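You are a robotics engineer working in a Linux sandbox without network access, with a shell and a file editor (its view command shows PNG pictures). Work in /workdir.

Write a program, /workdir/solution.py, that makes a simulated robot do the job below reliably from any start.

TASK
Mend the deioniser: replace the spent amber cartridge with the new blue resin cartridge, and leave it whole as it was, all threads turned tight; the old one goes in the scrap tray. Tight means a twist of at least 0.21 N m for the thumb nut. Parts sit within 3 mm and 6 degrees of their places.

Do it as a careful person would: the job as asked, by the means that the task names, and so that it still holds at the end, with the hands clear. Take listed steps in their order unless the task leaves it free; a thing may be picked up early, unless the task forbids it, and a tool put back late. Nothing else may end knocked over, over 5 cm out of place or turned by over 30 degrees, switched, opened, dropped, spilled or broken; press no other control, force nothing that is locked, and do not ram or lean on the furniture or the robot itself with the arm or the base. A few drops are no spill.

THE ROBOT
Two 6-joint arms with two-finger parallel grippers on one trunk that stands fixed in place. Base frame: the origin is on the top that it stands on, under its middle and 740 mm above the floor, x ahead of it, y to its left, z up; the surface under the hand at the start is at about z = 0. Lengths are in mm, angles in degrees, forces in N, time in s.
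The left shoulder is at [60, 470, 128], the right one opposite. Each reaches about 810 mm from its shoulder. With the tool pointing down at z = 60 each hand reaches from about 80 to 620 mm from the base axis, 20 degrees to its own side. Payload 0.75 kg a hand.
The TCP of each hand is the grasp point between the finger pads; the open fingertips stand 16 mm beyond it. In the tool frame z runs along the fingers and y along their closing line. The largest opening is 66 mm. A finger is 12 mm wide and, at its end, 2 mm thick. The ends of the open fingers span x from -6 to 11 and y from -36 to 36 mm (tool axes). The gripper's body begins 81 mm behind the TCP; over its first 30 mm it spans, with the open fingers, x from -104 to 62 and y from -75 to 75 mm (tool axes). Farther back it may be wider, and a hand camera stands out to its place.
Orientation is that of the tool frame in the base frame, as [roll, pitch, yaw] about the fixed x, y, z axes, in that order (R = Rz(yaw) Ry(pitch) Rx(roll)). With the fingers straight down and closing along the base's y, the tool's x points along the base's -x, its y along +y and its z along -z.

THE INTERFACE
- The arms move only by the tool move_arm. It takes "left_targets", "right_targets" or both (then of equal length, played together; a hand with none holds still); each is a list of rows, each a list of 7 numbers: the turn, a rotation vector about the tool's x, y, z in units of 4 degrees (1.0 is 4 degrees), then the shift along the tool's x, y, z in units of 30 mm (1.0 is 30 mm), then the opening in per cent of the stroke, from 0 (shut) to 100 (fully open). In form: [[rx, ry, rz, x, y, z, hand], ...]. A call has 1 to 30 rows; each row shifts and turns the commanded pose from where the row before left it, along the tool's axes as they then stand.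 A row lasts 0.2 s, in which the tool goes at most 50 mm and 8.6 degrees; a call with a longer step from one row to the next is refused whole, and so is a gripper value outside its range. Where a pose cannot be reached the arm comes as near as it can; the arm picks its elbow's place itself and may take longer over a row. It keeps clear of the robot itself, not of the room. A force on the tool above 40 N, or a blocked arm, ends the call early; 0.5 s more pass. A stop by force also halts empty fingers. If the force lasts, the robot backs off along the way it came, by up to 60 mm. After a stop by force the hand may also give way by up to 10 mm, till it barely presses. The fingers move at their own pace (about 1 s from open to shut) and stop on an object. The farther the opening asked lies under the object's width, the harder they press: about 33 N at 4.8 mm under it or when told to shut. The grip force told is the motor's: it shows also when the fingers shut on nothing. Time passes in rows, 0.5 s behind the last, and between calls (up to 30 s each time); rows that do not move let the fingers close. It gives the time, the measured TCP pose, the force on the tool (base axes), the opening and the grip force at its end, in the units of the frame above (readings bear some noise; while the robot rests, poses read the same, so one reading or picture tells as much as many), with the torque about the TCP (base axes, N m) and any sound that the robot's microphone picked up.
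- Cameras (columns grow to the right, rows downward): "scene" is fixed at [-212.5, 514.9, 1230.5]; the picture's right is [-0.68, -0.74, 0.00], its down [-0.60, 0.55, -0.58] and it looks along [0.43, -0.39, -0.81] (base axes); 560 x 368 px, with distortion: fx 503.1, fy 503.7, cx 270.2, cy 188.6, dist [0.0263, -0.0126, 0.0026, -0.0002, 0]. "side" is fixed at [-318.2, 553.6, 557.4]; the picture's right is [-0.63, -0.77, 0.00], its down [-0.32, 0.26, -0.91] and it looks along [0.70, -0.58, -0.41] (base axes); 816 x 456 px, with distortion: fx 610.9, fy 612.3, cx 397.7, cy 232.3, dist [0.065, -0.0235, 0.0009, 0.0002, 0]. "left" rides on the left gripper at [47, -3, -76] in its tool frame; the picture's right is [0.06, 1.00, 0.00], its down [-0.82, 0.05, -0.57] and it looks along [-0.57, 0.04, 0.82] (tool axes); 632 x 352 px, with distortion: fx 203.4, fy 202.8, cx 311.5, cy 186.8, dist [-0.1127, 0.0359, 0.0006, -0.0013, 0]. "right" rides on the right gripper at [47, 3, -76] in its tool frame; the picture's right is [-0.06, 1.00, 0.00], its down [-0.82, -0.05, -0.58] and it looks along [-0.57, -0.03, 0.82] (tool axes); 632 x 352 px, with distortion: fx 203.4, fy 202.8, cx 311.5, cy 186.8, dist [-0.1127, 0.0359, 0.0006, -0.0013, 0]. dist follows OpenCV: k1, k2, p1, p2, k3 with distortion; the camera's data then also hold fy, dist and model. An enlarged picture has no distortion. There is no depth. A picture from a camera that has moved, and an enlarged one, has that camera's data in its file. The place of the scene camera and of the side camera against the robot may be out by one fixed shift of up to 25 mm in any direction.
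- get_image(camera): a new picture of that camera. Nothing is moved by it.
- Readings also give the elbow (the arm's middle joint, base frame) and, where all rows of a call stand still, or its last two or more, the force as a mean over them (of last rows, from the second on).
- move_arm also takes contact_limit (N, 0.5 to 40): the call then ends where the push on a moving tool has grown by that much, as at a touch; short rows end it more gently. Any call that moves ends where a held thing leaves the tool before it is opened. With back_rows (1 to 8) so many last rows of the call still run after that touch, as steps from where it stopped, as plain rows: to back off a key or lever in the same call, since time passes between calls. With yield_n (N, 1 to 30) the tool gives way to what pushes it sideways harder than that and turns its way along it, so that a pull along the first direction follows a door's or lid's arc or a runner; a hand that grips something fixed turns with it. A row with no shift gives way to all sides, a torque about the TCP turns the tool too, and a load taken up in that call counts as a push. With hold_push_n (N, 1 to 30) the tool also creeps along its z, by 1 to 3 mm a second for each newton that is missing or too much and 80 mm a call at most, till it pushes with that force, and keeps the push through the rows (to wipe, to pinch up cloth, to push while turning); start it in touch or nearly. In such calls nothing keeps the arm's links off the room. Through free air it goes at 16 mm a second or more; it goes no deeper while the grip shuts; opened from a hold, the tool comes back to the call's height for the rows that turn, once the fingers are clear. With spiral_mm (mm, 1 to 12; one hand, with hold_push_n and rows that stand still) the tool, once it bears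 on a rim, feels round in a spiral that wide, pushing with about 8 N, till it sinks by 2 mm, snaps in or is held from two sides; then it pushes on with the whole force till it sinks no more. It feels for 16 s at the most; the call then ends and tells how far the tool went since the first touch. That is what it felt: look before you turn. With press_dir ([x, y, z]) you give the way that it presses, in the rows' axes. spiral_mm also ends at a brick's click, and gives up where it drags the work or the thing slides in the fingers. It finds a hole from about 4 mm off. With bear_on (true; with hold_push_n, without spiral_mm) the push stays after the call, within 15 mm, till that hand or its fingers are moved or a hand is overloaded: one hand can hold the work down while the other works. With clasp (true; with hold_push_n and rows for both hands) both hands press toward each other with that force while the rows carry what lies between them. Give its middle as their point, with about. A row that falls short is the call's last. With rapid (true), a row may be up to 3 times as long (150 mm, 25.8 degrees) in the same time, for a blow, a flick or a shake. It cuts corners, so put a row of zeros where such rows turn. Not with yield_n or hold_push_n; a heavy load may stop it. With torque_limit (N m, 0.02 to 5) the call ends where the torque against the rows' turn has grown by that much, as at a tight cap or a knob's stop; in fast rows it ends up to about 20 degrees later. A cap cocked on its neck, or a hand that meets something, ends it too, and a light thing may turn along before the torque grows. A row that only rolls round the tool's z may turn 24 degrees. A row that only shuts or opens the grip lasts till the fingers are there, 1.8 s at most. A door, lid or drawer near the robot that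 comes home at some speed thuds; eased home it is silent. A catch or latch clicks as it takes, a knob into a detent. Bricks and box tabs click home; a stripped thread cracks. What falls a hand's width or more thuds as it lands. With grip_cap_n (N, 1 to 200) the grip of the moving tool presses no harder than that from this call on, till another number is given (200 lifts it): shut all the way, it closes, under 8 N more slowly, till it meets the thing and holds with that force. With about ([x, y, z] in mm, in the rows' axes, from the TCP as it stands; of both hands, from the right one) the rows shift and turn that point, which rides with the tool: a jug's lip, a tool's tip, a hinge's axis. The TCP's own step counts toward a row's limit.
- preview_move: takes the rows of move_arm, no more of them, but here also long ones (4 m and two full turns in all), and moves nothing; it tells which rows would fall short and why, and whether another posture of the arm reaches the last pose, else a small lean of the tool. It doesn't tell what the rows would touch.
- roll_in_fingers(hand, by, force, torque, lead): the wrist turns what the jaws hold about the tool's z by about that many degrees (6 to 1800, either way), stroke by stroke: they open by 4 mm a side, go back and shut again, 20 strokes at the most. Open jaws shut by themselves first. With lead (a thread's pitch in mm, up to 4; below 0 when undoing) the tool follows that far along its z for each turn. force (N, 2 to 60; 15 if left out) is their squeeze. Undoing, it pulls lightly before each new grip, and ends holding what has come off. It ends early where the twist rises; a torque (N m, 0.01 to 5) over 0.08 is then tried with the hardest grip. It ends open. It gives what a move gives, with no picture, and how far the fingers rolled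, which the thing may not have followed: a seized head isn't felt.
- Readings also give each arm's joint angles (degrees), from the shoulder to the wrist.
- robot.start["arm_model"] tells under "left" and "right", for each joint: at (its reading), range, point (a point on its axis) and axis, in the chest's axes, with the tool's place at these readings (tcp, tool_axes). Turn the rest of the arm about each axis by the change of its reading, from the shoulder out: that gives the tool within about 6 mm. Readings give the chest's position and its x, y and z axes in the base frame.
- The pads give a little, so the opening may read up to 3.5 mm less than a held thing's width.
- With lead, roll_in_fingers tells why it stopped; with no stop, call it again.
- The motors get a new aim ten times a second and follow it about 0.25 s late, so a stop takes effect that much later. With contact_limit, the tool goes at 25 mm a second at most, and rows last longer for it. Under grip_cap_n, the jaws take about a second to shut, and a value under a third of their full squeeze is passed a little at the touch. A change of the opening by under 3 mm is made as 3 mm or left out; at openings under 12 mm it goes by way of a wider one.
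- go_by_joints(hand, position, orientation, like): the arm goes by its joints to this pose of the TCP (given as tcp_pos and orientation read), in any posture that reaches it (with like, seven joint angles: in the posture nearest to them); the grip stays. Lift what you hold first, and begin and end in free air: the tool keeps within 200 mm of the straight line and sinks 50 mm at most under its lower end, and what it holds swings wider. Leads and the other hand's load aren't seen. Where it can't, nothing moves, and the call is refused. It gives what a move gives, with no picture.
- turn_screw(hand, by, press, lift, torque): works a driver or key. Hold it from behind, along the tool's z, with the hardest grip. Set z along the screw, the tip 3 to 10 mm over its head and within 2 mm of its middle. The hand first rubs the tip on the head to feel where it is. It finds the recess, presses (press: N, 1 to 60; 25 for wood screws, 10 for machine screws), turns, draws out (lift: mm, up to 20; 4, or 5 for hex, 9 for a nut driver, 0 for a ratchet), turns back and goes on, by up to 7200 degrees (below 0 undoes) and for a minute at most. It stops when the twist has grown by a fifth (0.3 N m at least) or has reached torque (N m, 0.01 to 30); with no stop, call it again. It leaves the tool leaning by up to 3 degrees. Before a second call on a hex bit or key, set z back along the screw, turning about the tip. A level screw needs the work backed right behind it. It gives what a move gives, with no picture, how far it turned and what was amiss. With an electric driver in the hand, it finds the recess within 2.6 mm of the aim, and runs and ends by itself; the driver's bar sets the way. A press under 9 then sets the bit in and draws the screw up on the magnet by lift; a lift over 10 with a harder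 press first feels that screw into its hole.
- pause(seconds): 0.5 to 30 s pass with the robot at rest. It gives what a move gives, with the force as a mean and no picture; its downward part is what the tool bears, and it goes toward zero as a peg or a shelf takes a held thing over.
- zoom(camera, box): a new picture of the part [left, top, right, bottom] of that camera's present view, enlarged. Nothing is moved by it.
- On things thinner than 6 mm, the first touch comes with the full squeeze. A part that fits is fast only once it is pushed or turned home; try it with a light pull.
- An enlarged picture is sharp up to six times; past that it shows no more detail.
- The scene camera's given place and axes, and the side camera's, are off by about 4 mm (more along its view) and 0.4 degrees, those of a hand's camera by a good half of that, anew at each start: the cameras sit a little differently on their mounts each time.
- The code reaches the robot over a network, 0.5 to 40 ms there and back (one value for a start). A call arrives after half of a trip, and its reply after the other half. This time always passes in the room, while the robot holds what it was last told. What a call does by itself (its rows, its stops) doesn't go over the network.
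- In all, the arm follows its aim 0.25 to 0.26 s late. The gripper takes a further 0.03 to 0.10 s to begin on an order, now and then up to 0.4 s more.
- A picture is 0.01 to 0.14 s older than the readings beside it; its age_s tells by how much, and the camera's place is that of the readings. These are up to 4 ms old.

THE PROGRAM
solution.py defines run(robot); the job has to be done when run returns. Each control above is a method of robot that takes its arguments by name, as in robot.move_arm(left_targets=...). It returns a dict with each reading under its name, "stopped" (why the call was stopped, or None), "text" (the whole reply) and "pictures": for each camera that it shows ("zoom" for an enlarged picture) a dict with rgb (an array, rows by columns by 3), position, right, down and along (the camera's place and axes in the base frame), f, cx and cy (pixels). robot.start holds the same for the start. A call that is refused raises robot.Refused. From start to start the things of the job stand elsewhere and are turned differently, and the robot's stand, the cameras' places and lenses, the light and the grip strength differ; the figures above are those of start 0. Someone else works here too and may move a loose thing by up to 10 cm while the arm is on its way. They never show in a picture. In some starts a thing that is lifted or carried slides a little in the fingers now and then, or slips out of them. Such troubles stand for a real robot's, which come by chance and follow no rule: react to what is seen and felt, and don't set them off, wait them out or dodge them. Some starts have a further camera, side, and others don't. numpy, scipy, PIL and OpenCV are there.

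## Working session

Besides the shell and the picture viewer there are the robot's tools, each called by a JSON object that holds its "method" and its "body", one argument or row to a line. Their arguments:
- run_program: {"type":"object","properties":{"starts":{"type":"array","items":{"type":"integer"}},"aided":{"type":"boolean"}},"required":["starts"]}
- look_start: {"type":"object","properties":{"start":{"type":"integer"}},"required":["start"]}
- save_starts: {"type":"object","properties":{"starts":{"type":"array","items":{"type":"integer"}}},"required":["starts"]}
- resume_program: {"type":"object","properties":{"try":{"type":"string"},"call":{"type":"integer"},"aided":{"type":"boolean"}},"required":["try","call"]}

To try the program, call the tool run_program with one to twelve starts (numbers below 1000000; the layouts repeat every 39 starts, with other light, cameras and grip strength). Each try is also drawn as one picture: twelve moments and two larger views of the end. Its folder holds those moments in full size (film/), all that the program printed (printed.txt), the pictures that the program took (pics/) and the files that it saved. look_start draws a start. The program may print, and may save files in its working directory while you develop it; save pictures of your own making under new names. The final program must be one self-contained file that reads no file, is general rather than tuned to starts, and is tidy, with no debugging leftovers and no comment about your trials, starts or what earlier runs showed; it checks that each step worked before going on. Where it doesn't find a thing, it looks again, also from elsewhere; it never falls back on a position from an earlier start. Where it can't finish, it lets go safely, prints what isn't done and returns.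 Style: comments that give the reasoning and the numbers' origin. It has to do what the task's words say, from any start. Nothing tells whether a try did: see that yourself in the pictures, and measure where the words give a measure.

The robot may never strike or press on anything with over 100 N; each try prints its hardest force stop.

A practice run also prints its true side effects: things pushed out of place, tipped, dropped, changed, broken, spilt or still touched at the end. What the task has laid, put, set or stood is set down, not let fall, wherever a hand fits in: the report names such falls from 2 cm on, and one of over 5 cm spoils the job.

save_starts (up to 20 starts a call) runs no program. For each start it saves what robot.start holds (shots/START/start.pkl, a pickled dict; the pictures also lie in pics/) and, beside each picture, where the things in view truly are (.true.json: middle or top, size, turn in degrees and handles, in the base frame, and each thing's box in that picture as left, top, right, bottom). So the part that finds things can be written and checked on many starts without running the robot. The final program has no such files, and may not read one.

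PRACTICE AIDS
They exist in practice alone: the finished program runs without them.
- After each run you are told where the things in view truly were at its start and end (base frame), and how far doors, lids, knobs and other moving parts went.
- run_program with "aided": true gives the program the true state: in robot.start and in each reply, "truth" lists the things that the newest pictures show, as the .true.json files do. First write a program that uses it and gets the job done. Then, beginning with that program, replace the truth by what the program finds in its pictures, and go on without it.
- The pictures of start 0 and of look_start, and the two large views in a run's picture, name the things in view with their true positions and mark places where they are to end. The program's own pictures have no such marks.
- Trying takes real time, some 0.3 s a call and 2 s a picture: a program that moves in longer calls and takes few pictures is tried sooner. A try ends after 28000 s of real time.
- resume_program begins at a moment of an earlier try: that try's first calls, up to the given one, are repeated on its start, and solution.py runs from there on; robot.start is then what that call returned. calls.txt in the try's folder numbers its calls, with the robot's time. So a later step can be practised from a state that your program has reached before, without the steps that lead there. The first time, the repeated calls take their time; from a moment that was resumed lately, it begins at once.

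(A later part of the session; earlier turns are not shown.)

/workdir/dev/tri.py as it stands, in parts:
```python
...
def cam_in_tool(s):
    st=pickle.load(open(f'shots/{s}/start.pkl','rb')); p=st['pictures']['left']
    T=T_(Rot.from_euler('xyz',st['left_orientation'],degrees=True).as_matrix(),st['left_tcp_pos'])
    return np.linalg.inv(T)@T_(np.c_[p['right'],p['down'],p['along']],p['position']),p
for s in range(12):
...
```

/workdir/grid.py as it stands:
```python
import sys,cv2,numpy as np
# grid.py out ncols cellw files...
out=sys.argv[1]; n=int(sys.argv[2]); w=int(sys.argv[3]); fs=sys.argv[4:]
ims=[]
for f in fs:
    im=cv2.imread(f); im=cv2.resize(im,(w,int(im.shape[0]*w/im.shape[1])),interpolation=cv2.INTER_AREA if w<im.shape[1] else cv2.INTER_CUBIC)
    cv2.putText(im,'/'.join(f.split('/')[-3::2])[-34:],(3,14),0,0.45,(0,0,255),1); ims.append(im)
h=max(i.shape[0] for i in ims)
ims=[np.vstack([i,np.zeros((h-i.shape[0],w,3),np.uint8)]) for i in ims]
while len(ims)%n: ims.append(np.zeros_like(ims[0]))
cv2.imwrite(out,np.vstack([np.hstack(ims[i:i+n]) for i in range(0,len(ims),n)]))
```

```bash
cd /workdir; cat > dev/vis.py <<'E'
import numpy as np, cv2
from scipy.spatial.transform import Rotation as Rot
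from scipy import ndimage
inv=np.linalg.inv
def rv(v): return Rot.from_rotvec(v).as_matrix()
def vr(R): return Rot.from_matrix(R).as_rotvec()
def frame(R=np.eye(3),p=(0,0,0)):
    T=np.eye(4); T[:3,:3]=R; T[:3,3]=p; return T
def at(x,y,z=0,yaw=0): return frame(rv([0,0,np.radians(yaw)]),[x,y,z])
def apply(T,P): return np.asarray(P,float)@T[:3,:3].T+T[:3,3]
def unit(v): return v/np.maximum(np.linalg.norm(v,axis=-1,keepdims=True),1e-9)
def twist(x,c):
    R=rv(x[3:]); return frame(R,c-R@c+x[:3])
TABLE,BRASS,SLATE,BEIGE,BLACK,WHITE,STEEL,AMBER,BLUE,RED,HOLE,COAL=np.array([(1,1,1),(.95,.68,.18),(.48,.51,.56),(1.1,1.08,.98),(.25,.25,.25),(1.25,1.25,1.25),(1.0,1.0,1.03),(1.3,.75,.2),(.35,.45,1.15),(.85,.22,.18),(.35,.25,.1),(.3,.3,.3)])
def can(r,z0,z1,col,x=0,y=0): return ('can',np.array([x,y,(z0+z1)/2]),np.array([r,r,(z1-z0)/2]),col)
def box(l,w,z0,z1,col,x=0,y=0): return ('box',np.array([x,y,(z0+z1)/2]),np.array([l/2,w/2,(z1-z0)/2]),col)
def cartridge(col): return [can(20,0,8,WHITE),can(19.9,8,62,col),can(20,62,70,WHITE),can(7,70,84,WHITE)]
SHAPES=dict(
 base=[box(240,84,0,22,BEIGE)]+[can(4,22,134,STEEL,x) for x in(-100,100)]+[can(25,22,32,BLACK,x) for x in(-58,0,58)],
 carbon=cartridge(COAL),fine=cartridge(WHITE),amber=cartridge(AMBER),blue=cartridge(BLUE),
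 head=[box(230,42,0,16,SLATE)],sleeve=[can(9.5,0,10,WHITE)],nut=[can(9,0,5,BRASS),can(14.5,5,16,BRASS),can(4.2,15.9,16.02,HOLE)],seal=[can(13.5,0,5,RED)])
FINGER=[np.array([(x,y,z) for x,z,ys in piece for y in ys],float) for piece in (
  [(5,17,(0,2)),(-5.5,17.5,(0,2)),(14,-36,(5,20)),(14,-55,(6,24)),(-29,-53,(6,24))],
  [(14,-36,(6,22)),(22,-41,(6,25)),(26,-62,(6,26)),(-29,-53,(6,24)),(-29,-72,(-30,24)),(14,-72,(0,24))])]
OPP=np.array([[.33,.33,.33],[1.,-1,0],[.5,.5,-1]])
class View:
    def __init__(s,pic,grey=None):
        s.rgb=np.asarray(pic['rgb']); s.h,s.w=s.rgb.shape[:2]
        s.pose=frame(Rot.from_matrix(np.c_[pic['right'],pic['down'],pic['along']]).as_matrix(),pic['position'])
        s.f=np.array([pic['f'],pic.get('fy',pic['f'])]); s.c=np.array([pic['cx'],pic['cy']]); s.dist=np.array(pic.get('dist',[0]*5),float)
        if grey is None:
            px=s.rgb.reshape(-1,3)[::7].astype(float); v=px.mean(1)
            k=(np.ptp(px,axis=1)<.25*v)&(v>np.percentile(v,55)); grey=np.median(px[k] if k.any() else px,0)
        s.grey=grey; s.img=cv2.GaussianBlur((s.rgb/grey@OPP.T).astype(np.float32),(0,0),.7)
        s.free=np.ones((s.h,s.w),np.uint8)
    def project(s,P):
        c=apply(inv(s.pose),P); z=np.maximum(c[...,2],1e-3); x,y=np.clip(c[...,0]/z,-2.5,2.5),np.clip(c[...,1]/z,-2.5,2.5)
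        k1,k2,p1,p2,k3=s.dist; r=x*x+y*y; g=1+r*(k1+r*(k2+r*k3))
        return np.stack([x*g+2*p1*x*y+p2*(r+2*x*x),y*g+p1*(r+2*y*y)+2*p2*x*y],-1)*s.f+s.c
    def rays(s,uv):
        K=np.array([[s.f[0],0,s.c[0]],[0,s.f[1],s.c[1]],[0,0,1]])
        n=cv2.undistortPointsIter(np.array(uv,float).reshape(-1,1,2),K,s.dist,None,None,(3,30,1e-6))[:,0]
        return unit(np.c_[n,np.ones(len(n))])@s.pose[:3,:3].T
    def hide_fingers(s,tool,width,margin=1.2):
        for sg in(-1,1):
            for piece in FINGER:
                P=(piece+[0,width/2,0])*[1,sg,1]
                P=np.concatenate([P[:,None]*t+P[None]*(1-t) for t in(.15,.3,.5)]).reshape(-1,3)
                uv=s.project(apply(tool,P)); cv2.fillConvexPoly(s.free,cv2.convexHull(np.round(uv).astype(np.int32)),0)
        k=int(margin*s.f[0]/100)+1; s.free=cv2.erode(s.free,np.ones((2*k+1,2*k+1),np.uint8))
    def sample(s,uv):
        return cv2.remap(s.img,uv[...,0].astype(np.float32),uv[...,1].astype(np.float32),cv2.INTER_LINEAR,borderMode=cv2.BORDER_REPLICATE)
    def sees(s,uv,m=3):
        ok=(uv[...,0]>m)&(uv[...,0]<s.w-1-m)&(uv[...,1]>m)&(uv[...,1]<s.h-1-m)
        return ok&(s.free[np.clip(uv[...,1],0,s.h-1).astype(int),np.clip(uv[...,0],0,s.w-1).astype(int)]>0)
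def cast(parts,eye,P):
    D=unit(P-eye); best=np.full(len(P),np.inf); col=np.tile(TABLE,(len(P),1))
    for solids,T in parts:
        o0=apply(inv(T),eye); d=D@T[:3,:3]; d=np.where(abs(d)<1e-9,1e-9,d)
        for kind,c,h,colour in solids:
            o=o0-c; t1,t2=(-h-o)/d,(h-o)/d; lo,hi=np.minimum(t1,t2),np.maximum(t1,t2)
            if kind=='can':
                a=(d[:,:2]**2).sum(1); b=d[:,:2]@o[:2]; disc=b*b-a*(o[:2]@o[:2]-h[0]**2); root=np.sqrt(np.maximum(disc,0))
                side,out=(-b-root)/a,np.where(disc>0,(-b+root)/a,-1)
            else: side,out=lo[:,:2].max(1),hi[:,:2].min(1)
            t=np.maximum(side,lo[:,2]); hit=(t<np.minimum(out,hi[:,2]))&(t>0)&(t<best)
            best[hit]=t[hit]; col[hit]=colour*np.where(side[hit]>lo[hit,2],.8,1)[:,None]
    return best,col
def outline(solid,eye,step):
    kind,c,h,_=solid; P=[];D=[]
    def line(a,b):
        n=int(np.clip(np.linalg.norm(b-a)/step,0,60)); t=(np.arange(n)[:,None]+.5)/max(n,1); P.append(a+(b-a)*t); D.append(np.tile(unit(b-a),(n,1)))
    if kind=='can':
        n=int(np.clip(2*np.pi*h[0]/step,12,72)); a=np.arange(n)*2*np.pi/n
        for z in(-h[2],h[2]): P.append(np.c_[h[0]*np.cos(a),h[0]*np.sin(a),a*0+z]); D.append(np.c_[-np.sin(a),np.cos(a),a*0])
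        o=eye-c; dist=np.hypot(*o[:2])
        if dist>h[0]*1.05:
            for a in np.arctan2(o[1],o[0])+np.array([-1,1])*np.arccos(h[0]/dist): line(h*[np.cos(a),np.sin(a),-1],h*[np.cos(a),np.sin(a),1])
    else:
        for k in range(3):
            for a in(-1,1):
                for b in(-1,1): line(h*np.roll([-1,a,b],k),h*np.roll([1,a,b],k))
    return np.concatenate(P)+c,np.concatenate(D)
def edges(view,movers,others=()):
    eye=view.pose[:3,3]; P=[];D=[];I=[]
    for i,(solids,T) in enumerate(movers):
        e=apply(inv(T),eye)
        for j,s in enumerate(solids):
            p,d=outline(s,e,5*np.linalg.norm(e-s[1])/view.f[0]); P.append(apply(T,p)); D.append(d@T[:3,:3].T); I.append(np.full(len(p),i*100+j))
    P,D,I=map(np.concatenate,(P,D,I)); k=view.sees(view.project(P))&((P-eye)@view.pose[:3,2]>15); P,D,I=P[k],D[k],I[k]
    dist=np.linalg.norm(P-eye,axis=1); side=unit(np.cross(D,P-eye)); px=(dist/view.f[0])[:,None]
    offs=[-2.5*px,-.2+0*px,.2+0*px,2.5*px]
    t,col=cast(list(movers)+list(others),eye,np.concatenate([P+o*side for o in offs])); t=t.reshape(4,-1); col=col.reshape(4,-1,3)@OPP.T
    step=col[2]-col[1]; size=np.linalg.norm(step,axis=1); near=np.linalg.norm(col[0]-col[1],axis=1)+np.linalg.norm(col[2]-col[3],axis=1)
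    k=(t[1:3].max(0)>dist-1)&(size>.09)&(near<.5*size)
    return P[k],D[k],side[k],step[k],I[k]
def normals(view,P,D,S):
    uv=view.project(P); t=unit(view.project(P+.1*D)-uv); n=t[:,::-1]*[1,-1]
    return uv,t,n*np.sign(((view.project(P+.1*S)-uv)*n).sum(1))[:,None]
def profile(view,P,D,S,step,reach):
    uv,t,n=normals(view,P,D,S); o=np.arange(-reach-2,reach+3.)
    line=uv[:,None]+o[None,:,None]*n[:,None]
    v=sum(view.sample(line+k*t[:,None]) for k in(-1.5,0,1.5))/3
    g=np.einsum('ijk,ik->ij',v[:,2:]-v[:,:-2],unit(step))/2
    g*=view.sees(line[:,1:-1],1)
    return uv,n,g,o[1:-1]
def match(view,P,D,S,step,reach):
    uv,n,g,o=profile(view,P,D,S,step,reach); size=np.linalg.norm(step,axis=1)
    mid=g[:,1:-1]; peak=(mid>=g[:,:-2])&(mid>g[:,2:])
    q=np.minimum(mid/(.02+.1*size[:,None]),1.3)*peak*np.exp(-.7*(o[1:-1]/reach)**2); j=q.argmax(1)+1; i=np.arange(len(P))
    a,b,c=g[i,j-1],g[i,j],g[i,j+1]; off=o[j]+.5*(a-c)/np.minimum(a-2*b+c,-1e-6)
    ok=(q.max(1)>0)&(b>.008+.035*size)
    return uv,n,np.where(ok,off,0),ok*np.clip(b/.07,0,1)
def fit(views,movers,others,centre,sigma,reaches=(10,7,5,3,3),axes=np.eye(3),x0=None):
    x=np.zeros(6) if x0 is None else x0.copy(); B=np.kron(np.eye(2),axes); prior=B@np.diag(1/np.r_[sigma[:3],np.radians(sigma[3:])]**2)@B.T
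    for reach in reaches:
        M=twist(x,centre); c=apply(M,centre); moved=[(s,M@T) for s,T in movers]; J=[];r=[];w=[];dbg=[]
        for v in views:
            P,D,S,step,I=edges(v,moved,others)
            if not len(P): continue
            uv,n,off,wt=match(v,P,D,S,step,reach)
            G=np.stack([((v.project(P+.05*e)-uv)*n).sum(1)/.05 for e in np.eye(3)],1)
            J.append(np.c_[G,np.cross(P-c,G)]); r.append(off); w.append(wt); dbg.append((v,P,uv,n,off,wt,I,np.linalg.norm(step,axis=1),S))
        if not J: return dict(M=M,x=x,score=0,n=0,cov=inv(prior),dbg=[])
        J,r,w=map(np.concatenate,(J,r,w)); d=np.zeros(6)
        for scale in np.geomspace(reach,max(.8,reach/4),5):
            W=w/(1+((r-J@d)/scale)**2)**2/(2+scale)**2
            H=J.T@(J*W[:,None])+prior; d=np.linalg.solve(H,J.T@(W*r)-prior@x)
        x=np.r_[x[:3]+d[:3],vr(rv(d[3:])@rv(x[3:]))]
    good=(w>0)&(abs(r-J@d)<1.2)
    return dict(M=twist(x,centre),x=x,score=good.mean(),n=good.sum(),cov=inv(H),dbg=dbg,rms=np.sqrt(np.mean((r-J@d)[good]**2)) if good.any() else 9)
def draw(res,k=2,views=None):
    out=[]
    for v,P,uv,n,off,wt,*_ in res['dbg']:
        im=cv2.resize(np.clip(v.rgb/v.grey*165,0,255).astype(np.uint8)[:,:,::-1],None,fx=k,fy=k,interpolation=cv2.INTER_CUBIC)
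        m=cv2.resize(v.free,None,fx=k,fy=k,interpolation=0); im[cv2.morphologyEx(m,cv2.MORPH_GRADIENT,np.ones((2,2)))>0]=(255,0,255)
        for p,o,w in zip(uv,off,wt):
            q=tuple(int(round(a)) for a in (p+.5)*k-.5); cv2.circle(im,q,1,(0,255,0) if w>0 and abs(o)<1.2 else (0,255,255) if w>0 else (0,0,255),-1)
        out.append(im)
    return out
def device(D):
    S=SHAPES
    return [(S['base'],D),(S['carbon'],D@at(-58,0,22)),(S['amber'],D@at(0,0,22)),(S['fine'],D@at(58,0,22)),(S['head'],D@at(0,0,97))]+[(S[n],D@at(x,0,z)) for n,z in(('sleeve',113),('nut',123)) for x in(-100,100)]
E
cat > dev/t1.py <<'E'
import sys,pickle,time; sys.path.insert(0,'dev')
from vis import *
np.set_printoptions(precision=2,suppress=True,linewidth=200)
data=pickle.load(open(sys.argv[1]+'/data.pkl','rb')); ims=[]
for i,d in enumerate(data):
    t=time.time()
    v=View(d['pic']); vs=[v]+[View(z,v.grey) for z in d['zooms']]
    for u in vs: u.hide_fingers(d['T'],d['w'])
    c=d['T'][:3,3]
    r=fit(vs[:1],device(d['D']),[],c,np.array([8,8,8,4,4,4.]),(16,12,8,5))
    r=fit(vs,device(d['D']),[],c,np.array([8,8,8,4,4,4.]),(6,4,3,3),x0=r['x'])
    Tt=inv(r['M'])@d['T']; E=inv(d['T'])@Tt; sd=np.sqrt(np.diag(r['cov']))
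    print(i,'dp',Tt[:3,3]-c,'drot',np.degrees(vr(Tt[:3,:3]@d['T'][:3,:3].T)),'tool',E[:3,3],np.degrees(vr(E[:3,:3])),'sc %.2f %d %.2f'%(r['score'],r['n'],r['rms']),sd[:3],np.degrees(sd[3:]),d['q'][[0,1,3,6]].round(),round(time.time()-t,2))
    if i in (6,9,17,19): ims.append(np.hstack([a[:700] for a in draw(r)]))
cv2.imwrite('v/g.png',np.vstack(ims))
E
python3 dev/t1.py runs/006_start0
```

```text
0 dp [-1.44  1.78  1.98] drot [ 1.79 -0.12  1.4 ] tool [ 1.83  1.37 -1.98] [-1.77  0.32 -1.4 ] sc 0.80 495 0.51 [0.63 1.39 0.45] [0.43 0.2  0.13] [50. -4. 88. 35.] 0.2
1 dp [-1.42  2.01  1.52] drot [1.68 0.01 1.22] tool [ 1.88  1.58 -1.54] [-1.63  0.44 -1.21] sc 0.82 541 0.60 [0.4  1.07 0.3 ] [0.4  0.16 0.09] [48. -2. 93. 33.] 0.21
2 dp [-1.51  2.59  3.55] drot [ 2.02 -0.07  0.82] tool [ 3.2   2.15 -2.58] [-1.57  0.46 -1.43] sc 0.91 575 0.50 [0.38 1.06 0.28] [0.46 0.19 0.07] [43. 10. 85. 29.] 0.19
3 dp [1.21 3.08 3.19] drot [2.41 0.45 0.09] tool [ 1.51  3.3  -2.81] [-1.76  1.06 -1.34] sc 0.91 146 0.43 [3.46 4.69 4.37] [1.56 1.25 0.35] [43.  9. 93. 29.] 0.13
4 dp [-1.05  1.47  0.81] drot [ 1.39 -0.04  1.42] tool [ 1.14  1.16 -1.13] [-1.67  0.34 -1.02] sc 0.69 381 0.53 [0.59 0.88 0.27] [0.37 0.36 0.15] [ 53.  -8. 107.  40.] 0.2
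5 dp [-0.76  2.41  1.46] drot [1.45 0.52 0.94] tool [ 1.35  2.14 -1.46] [-1.26  0.87 -0.95] sc 0.69 423 0.58 [0.51 0.32 0.9 ] [0.26 0.22 0.14] [ 33. -12. 111.  18.] 0.19
6 dp [-0.24  2.24  1.09] drot [1.7  1.21 1.11] tool [ 0.8  2.1 -1.1] [-1.34  1.6  -1.1 ] sc 0.68 370 0.57 [0.43 0.22 0.82] [0.2  0.24 0.19] [ 33. -12. 115.  18.] 0.19
7 dp [ 0.57  0.5  -0.89] drot [1.33 1.34 1.36] tool [-0.74  0.16  0.89] [-1.82  0.5  -1.35] sc 0.78 305 0.53 [0.38 0.31 0.77] [0.32 0.24 0.31] [ 33. -12. 115.  63.] 0.16
8 dp [1.99 0.74 0.06] drot [-1.24  1.05  0.98] tool [-1.25 -1.72 -0.05] [-0.68  1.47 -0.99] sc 0.88 314 0.56 [0.26 0.64 0.67] [0.95 0.37 0.37] [ 33. -12. 115. 108.] 0.14
9 dp [ 0.79  2.92 -0.87] drot [2.35 0.75 1.11] tool [2.14 2.14 0.86] [-0.53  2.41 -1.11] sc 0.67 283 0.56 [0.33 0.46 0.78] [0.48 0.34 0.45] [ 33. -12. 115. -27.] 0.15
10 dp [2.7  5.6  3.25] drot [1.68 0.35 1.05] tool [ 6.1   1.23 -3.25] [ 0.76  1.55 -1.04] sc 0.73 454 0.48 [0.23 0.34 0.64] [0.2  0.17 0.16] [ 33. -12. 115. -71.] 0.2
11 dp [2.94 6.44 3.19] drot [ 1.59 -0.06  1.05] tool [ 7.    1.17 -3.15] [ 0.36  1.55 -1.05] sc 0.97 398 0.34 [0.71 2.38 0.62] [0.64 0.23 0.12] [ 49.  -4. 106. -56.] 0.18
12 dp [ 1.68 -2.2   2.99] drot [ 1.32 -0.07  1.04] tool [ 1.67 -2.2  -2.99] [-0.28 -1.3  -1.04] sc 0.94 341 0.39 [0.72 2.38 0.73] [0.76 0.28 0.15] [ 49.  -4. 106. 124.] 0.18
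13 dp [ 1.25 -1.57  2.65] drot [ 1.26 -0.41  1.16] tool [ 1.16 -1.62 -2.66] [ 0.05 -1.32 -1.16] sc 0.68 416 0.44 [0.21 0.31 0.6 ] [0.21 0.18 0.15] [ 61.   8.  92. 136.] 0.19
14 dp [ 0.86  1.03 -1.11] drot [1.02 0.46 0.64] tool [-1.25  0.45  1.13] [-1.11 -0.11 -0.63] sc 0.73 323 0.55 [0.34 0.29 0.68] [0.4  0.27 0.37] [61.  9. 92. 92.] 0.17
15 dp [-0.71  2.46  1.39] drot [1.61 0.22 1.05] tool [ 1.31  2.22 -1.37] [-1.51  0.63 -1.05] sc 0.70 474 0.56 [0.27 0.24 0.6 ] [0.18 0.16 0.11] [61.  9. 91. 47.] 0.21
16 dp [0.66 3.86 0.16] drot [1.97 0.26 0.9 ] tool [ 2.99  2.53 -0.12] [-0.77  1.83 -0.89] sc 0.71 340 0.63 [0.27 0.45 0.79] [0.32 0.28 0.26] [61.  9. 91.  2.] 0.18
17 dp [-0.39  2.6   1.9 ] drot [1.59 0.24 1.1 ] tool [ 1.08  2.44 -1.84] [-1.46  0.67 -1.1 ] sc 0.72 453 0.50 [0.32 0.34 0.71] [0.21 0.16 0.11] [61.  9. 87. 46.] 0.2
18 dp [-3.62  4.52  1.8 ] drot [ 0.92 -1.84  1.14] tool [ 4.68  3.45 -1.74] [-1.37 -1.52 -1.17] sc 0.59 411 0.54 [1.4  1.08 1.01] [0.32 0.42 0.23] [71. -1. 99. 56.] 0.15
19 dp [1.17 3.49 2.07] drot [ 1.47 -0.42  1.07] tool [-0.24  3.69 -2.04] [-1.53 -0.02 -1.07] sc 0.59 363 0.63 [1.93 2.06 0.99] [0.58 0.59 0.37] [ 63. -18. 116.  48.] 0.15
20 dp [-2.11  4.12  1.22] drot [ 1.39 -0.58  1.01] tool [ 3.1   3.44 -1.23] [-1.49 -0.2  -1.  ] sc 0.58 346 0.54 [1.75 0.72 1.11] [0.27 0.48 0.28] [ 40. -27. 123.  24.] 0.15
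21 dp [0.59 4.75 1.6 ] drot [1.34 0.88 1.25] tool [ 4.43  1.8  -1.61] [ 0.49  1.52 -1.26] sc 0.65 210 0.56 [1.19 2.35 1.7 ] [0.65 0.4  0.54] [ 17. -15. 114. -58.] 0.13
22 dp [-1.83  2.47  1.95] drot [ 1.38 -0.02  1.14] tool [ 2.42  1.91 -1.94] [-1.34  0.35 -1.14] sc 0.89 379 0.43 [0.36 1.06 0.27] [0.46 0.18 0.07] [44.  5. 90. 29.] 0.19
23 dp [-0.28  2.31  2.26] drot [1.8  0.32 1.35] tool [ 0.9   2.19 -2.22] [-1.64  0.79 -1.36] sc 0.77 465 0.57 [0.67 1.23 0.42] [0.38 0.24 0.12] [49. -4. 90. 34.] 0.19
```

View /workdir/v/g.png

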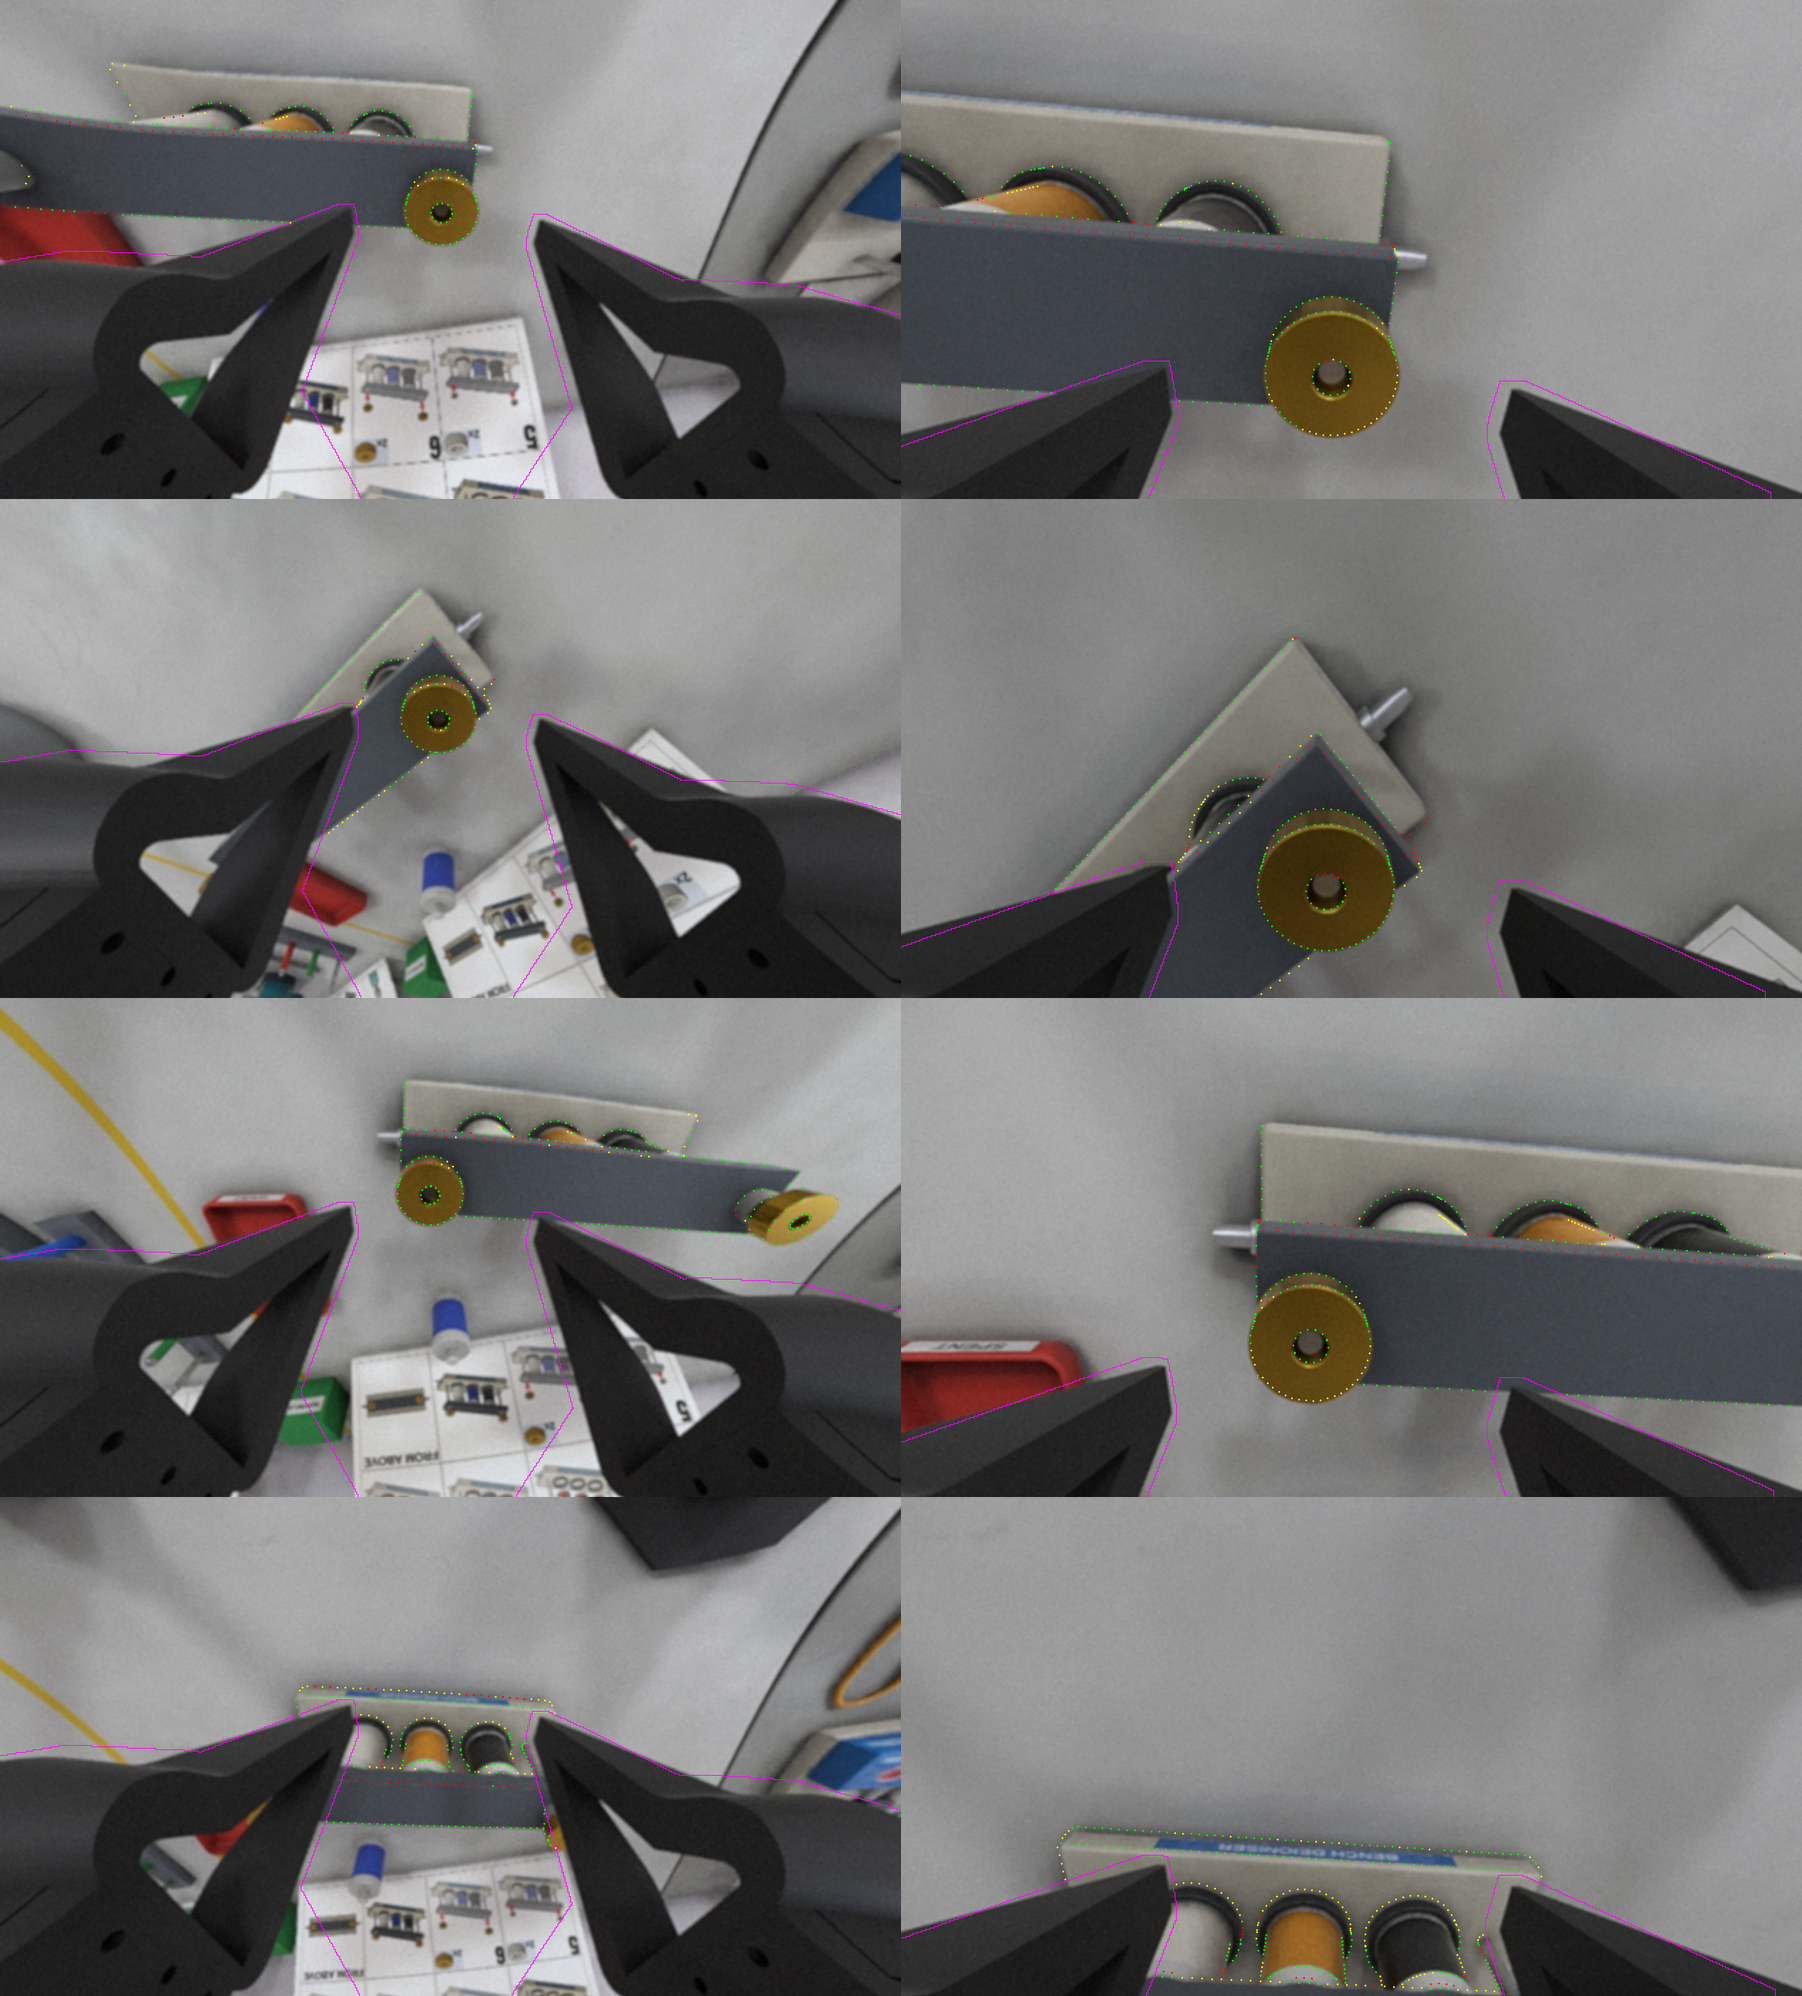

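```bash
cd /workdir; cat > solution.py <<'E'
import sys; sys.path.insert(0,'/workdir/dev')
from vis import *
import pickle
def run(robot):
    tr={t['name']:t for t in robot.start['truth']}
    b=tr['deioniser base']; D=at(*b['centre'][:2],0,b['yaw']); out=[]
    for cam in ['scene','side']:
        v=View(robot.start['pictures'][cam]); zs=[]
        for P,r in [(apply(D,[0,0,70]),165),(apply(D,[-80,0,110]),80),(apply(D,[80,0,110]),80),(apply(D,[-70,0,30]),90),(np.array(tr['blue resin cartridge']['centre']),90),(np.array(tr['spent tray']['top']),110)]:
            c=v.project(P); k=r*v.f[0]/np.linalg.norm(P-v.pose[:3,3])
            try: zs.append(robot.zoom(camera=cam,box=[int(max(0,c[0]-k)),int(max(0,c[1]-k*.6)),int(min(v.w,c[0]+k)),int(min(v.h,c[1]+k*.6))])['pictures']['zoom'])
            except robot.Refused as e: zs.append(None)
        out.append(dict(pic=robot.start['pictures'][cam],zooms=zs,D=D,tr=tr))
    pickle.dump(out,open('data.pkl','wb'))
E
```

```text
(no output)
```

{"method": "run_program", "body": {
  "starts": [22,37,31],
  "aided": true
}}

```text
start 22: the program ran to its end; ended at 1 s after 12 calls; force stops 0; side effects: none; picture: runs/007_start22/film.png
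truly, at the start (base frame, mm): deioniser base middle [206.0, 176.0, 67.0], turned -51.0 degrees; carbon cartridge middle [170.0, 221.0, 64.0], turned -51.0 degrees; cartridge seal middle [170.0, 221.0, 94.0], turned -51.0 degrees; blue resin cartridge middle [410.0, 335.0, 42.0], turned 95.0 degrees; fine filter cartridge middle [243.0, 131.0, 64.0], turned -51.0 degrees; deioniser head middle [206.0, 176.0, 105.0], turned -51.0 degrees; pressure sleeve middle [143.0, 253.0, 118.0], turned -51.0 degrees; pressure sleeve middle [270.0, 98.0, 118.0], turned -51.0 degrees; thumb nut middle [143.0, 253.0, 131.0], turned -51.0 degrees; thumb nut middle [270.0, 98.0, 131.0], turned -51.0 degrees; spent amber cartridge middle [206.0, 176.0, 64.0], turned -51.0 degrees; spent tray top [349.0, -44.0, 4.0], turned 79.0 degrees; sonde body middle [340.0, -480.0, 38.0], turned -90.0 degrees; sealing ring middle [215.0, -480.0, 16.0], turned -90.0 degrees; battery middle [248.0, -355.0, 30.0], turned -90.0 degrees; seal rest middle [215.0, -480.0, 7.0], turned -90.0 degrees
truly, at the end (base frame, mm): deioniser base middle [206.0, 176.0, 67.0], turned -51.0 degrees; carbon cartridge middle [170.0, 221.0, 64.0], turned -51.0 degrees; cartridge seal middle [170.0, 221.0, 94.0], turned -51.0 degrees; blue resin cartridge middle [410.0, 335.0, 42.0], turned 95.0 degrees; fine filter cartridge middle [243.0, 131.0, 64.0], turned -51.0 degrees; deioniser head middle [206.0, 176.0, 105.0], turned -51.0 degrees; pressure sleeve middle [143.0, 253.0, 118.0], turned -51.0 degrees; pressure sleeve middle [270.0, 98.0, 118.0], turned -51.0 degrees; thumb nut middle [143.0, 253.0, 131.0], turned -51.0 degrees; thumb nut middle [270.0, 98.0, 131.0], turned -51.0 degrees; spent amber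 cartridge middle [206.0, 176.0, 64.0], turned -51.0 degrees; spent tray top [349.0, -44.0, 4.0], turned 79.0 degrees; sonde body middle [340.0, -480.0, 38.0], turned -90.0 degrees; sealing ring middle [215.0, -480.0, 16.0], turned -90.0 degrees; battery middle [248.0, -355.0, 30.0], turned -90.0 degrees; seal rest middle [215.0, -480.0, 7.0], turned -90.0 degrees

start 37: the program ran to its end; ended at 0 s after 12 calls; force stops 0; side effects: none; picture: runs/007_start37/film.png
truly, at the start (base frame, mm): deioniser base middle [178.0, 277.0, 67.0], turned -106.0 degrees; carbon cartridge middle [194.0, 333.0, 64.0], turned -106.0 degrees; blue resin cartridge middle [318.0, 195.0, 42.0], turned -47.0 degrees; fine filter cartridge middle [162.0, 221.0, 64.0], turned -106.0 degrees; deioniser head middle [178.0, 277.0, 105.0], turned -106.0 degrees; pressure sleeve middle [206.0, 373.0, 118.0], turned -106.0 degrees; pressure sleeve middle [151.0, 181.0, 118.0], turned -106.0 degrees; thumb nut middle [206.0, 373.0, 131.0], turned -106.0 degrees; thumb nut middle [151.0, 181.0, 131.0], turned -106.0 degrees; spent amber cartridge middle [178.0, 277.0, 64.0], turned -106.0 degrees; spent tray top [159.0, 2.0, 4.0], turned 115.0 degrees; sonde body middle [340.0, -480.0, 38.0], turned -90.0 degrees; sealing ring middle [215.0, -480.0, 16.0], turned -90.0 degrees; battery middle [248.0, -355.0, 30.0], turned -90.0 degrees; seal rest middle [215.0, -480.0, 7.0], turned -90.0 degrees; battery middle [202.0, -355.0, 30.0], turned -90.0 degrees
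truly, at the end (base frame, mm): deioniser base middle [178.0, 277.0, 67.0], turned -106.0 degrees; carbon cartridge middle [194.0, 333.0, 64.0], turned -106.0 degrees; blue resin cartridge middle [318.0, 195.0, 42.0], turned -47.0 degrees; fine filter cartridge middle [162.0, 221.0, 64.0], turned -106.0 degrees; deioniser head middle [178.0, 277.0, 105.0], turned -106.0 degrees; pressure sleeve middle [206.0, 373.0, 118.0], turned -106.0 degrees; pressure sleeve middle [151.0, 181.0, 118.0], turned -106.0 degrees; thumb nut middle [206.0, 373.0, 131.0], turned -106.0 degrees; thumb nut middle [151.0, 181.0, 131.0], turned -106.0 degrees; spent amber cartridge middle [178.0, 277.0, 64.0], turned -106.0 degrees; spent tray top [159.0, 2.0, 4.0], turned 115.0 degrees; sonde body middle [340.0, -480.0, 38.0], turned -90.0 degrees; sealing ring middle [215.0, -480.0, 16.0], turned -90.0 degrees; battery middle [248.0, -355.0, 30.0], turned -90.0 degrees; seal rest middle [215.0, -480.0, 7.0], turned -90.0 degrees; battery middle [202.0, -355.0, 30.0], turned -90.0 degrees

start 31: the program ran to its end; ended at 0 s after 12 calls; force stops 0; side effects: none; picture: runs/007_start31/film.png
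truly, at the start (base frame, mm): deioniser base middle [311.0, 345.0, 67.0], turned -101.0 degrees; carbon cartridge middle [322.0, 402.0, 64.0], turned -101.0 degrees; blue resin cartridge middle [431.0, 122.0, 42.0], turned -146.0 degrees; fine filter cartridge middle [301.0, 288.0, 64.0], turned -101.0 degrees; deioniser head middle [311.0, 345.0, 105.0], turned -101.0 degrees; pressure sleeve middle [330.0, 444.0, 118.0], turned -101.0 degrees; pressure sleeve middle [293.0, 247.0, 118.0], turned -101.0 degrees; thumb nut middle [330.0, 444.0, 131.0], turned -101.0 degrees; thumb nut middle [293.0, 247.0, 131.0], turned -101.0 degrees; spent amber cartridge middle [311.0, 345.0, 64.0], turned -101.0 degrees; spent tray top [323.0, 35.0, 4.0], turned -14.0 degrees; sealing ring middle [265.0, -480.0, 16.0], turned -90.0 degrees; battery middle [298.0, -355.0, 30.0], turned -90.0 degrees; sonde body middle [390.0, -480.0, 38.0], turned -90.0 degrees; battery middle [252.0, -355.0, 30.0], turned -90.0 degrees; seal rest middle [265.0, -480.0, 7.0], turned -90.0 degrees
truly, at the end (base frame, mm): deioniser base middle [311.0, 345.0, 67.0], turned -101.0 degrees; carbon cartridge middle [322.0, 402.0, 64.0], turned -101.0 degrees; blue resin cartridge middle [431.0, 122.0, 42.0], turned -146.0 degrees; fine filter cartridge middle [301.0, 288.0, 64.0], turned -101.0 degrees; deioniser head middle [311.0, 345.0, 105.0], turned -101.0 degrees; pressure sleeve middle [330.0, 444.0, 118.0], turned -101.0 degrees; pressure sleeve middle [293.0, 247.0, 118.0], turned -101.0 degrees; thumb nut middle [330.0, 444.0, 131.0], turned -101.0 degrees; thumb nut middle [293.0, 247.0, 131.0], turned -101.0 degrees; spent amber cartridge middle [311.0, 345.0, 64.0], turned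 -101.0 degrees; spent tray top [323.0, 35.0, 4.0], turned -14.0 degrees; sealing ring middle [265.0, -480.0, 16.0], turned -90.0 degrees; battery middle [298.0, -355.0, 30.0], turned -90.0 degrees; sonde body middle [390.0, -480.0, 38.0], turned -90.0 degrees; battery middle [252.0, -355.0, 30.0], turned -90.0 degrees; seal rest middle [265.0, -480.0, 7.0], turned -90.0 degrees
```

```bash
cd /workdir; python3 grid.py v/g.png 3 640 $(ls runs/007_start22/pics/*zoom.png | tail -6) $(ls runs/007_start31/pics/*zoom.png | head -6)
```

```text
(no output)
```

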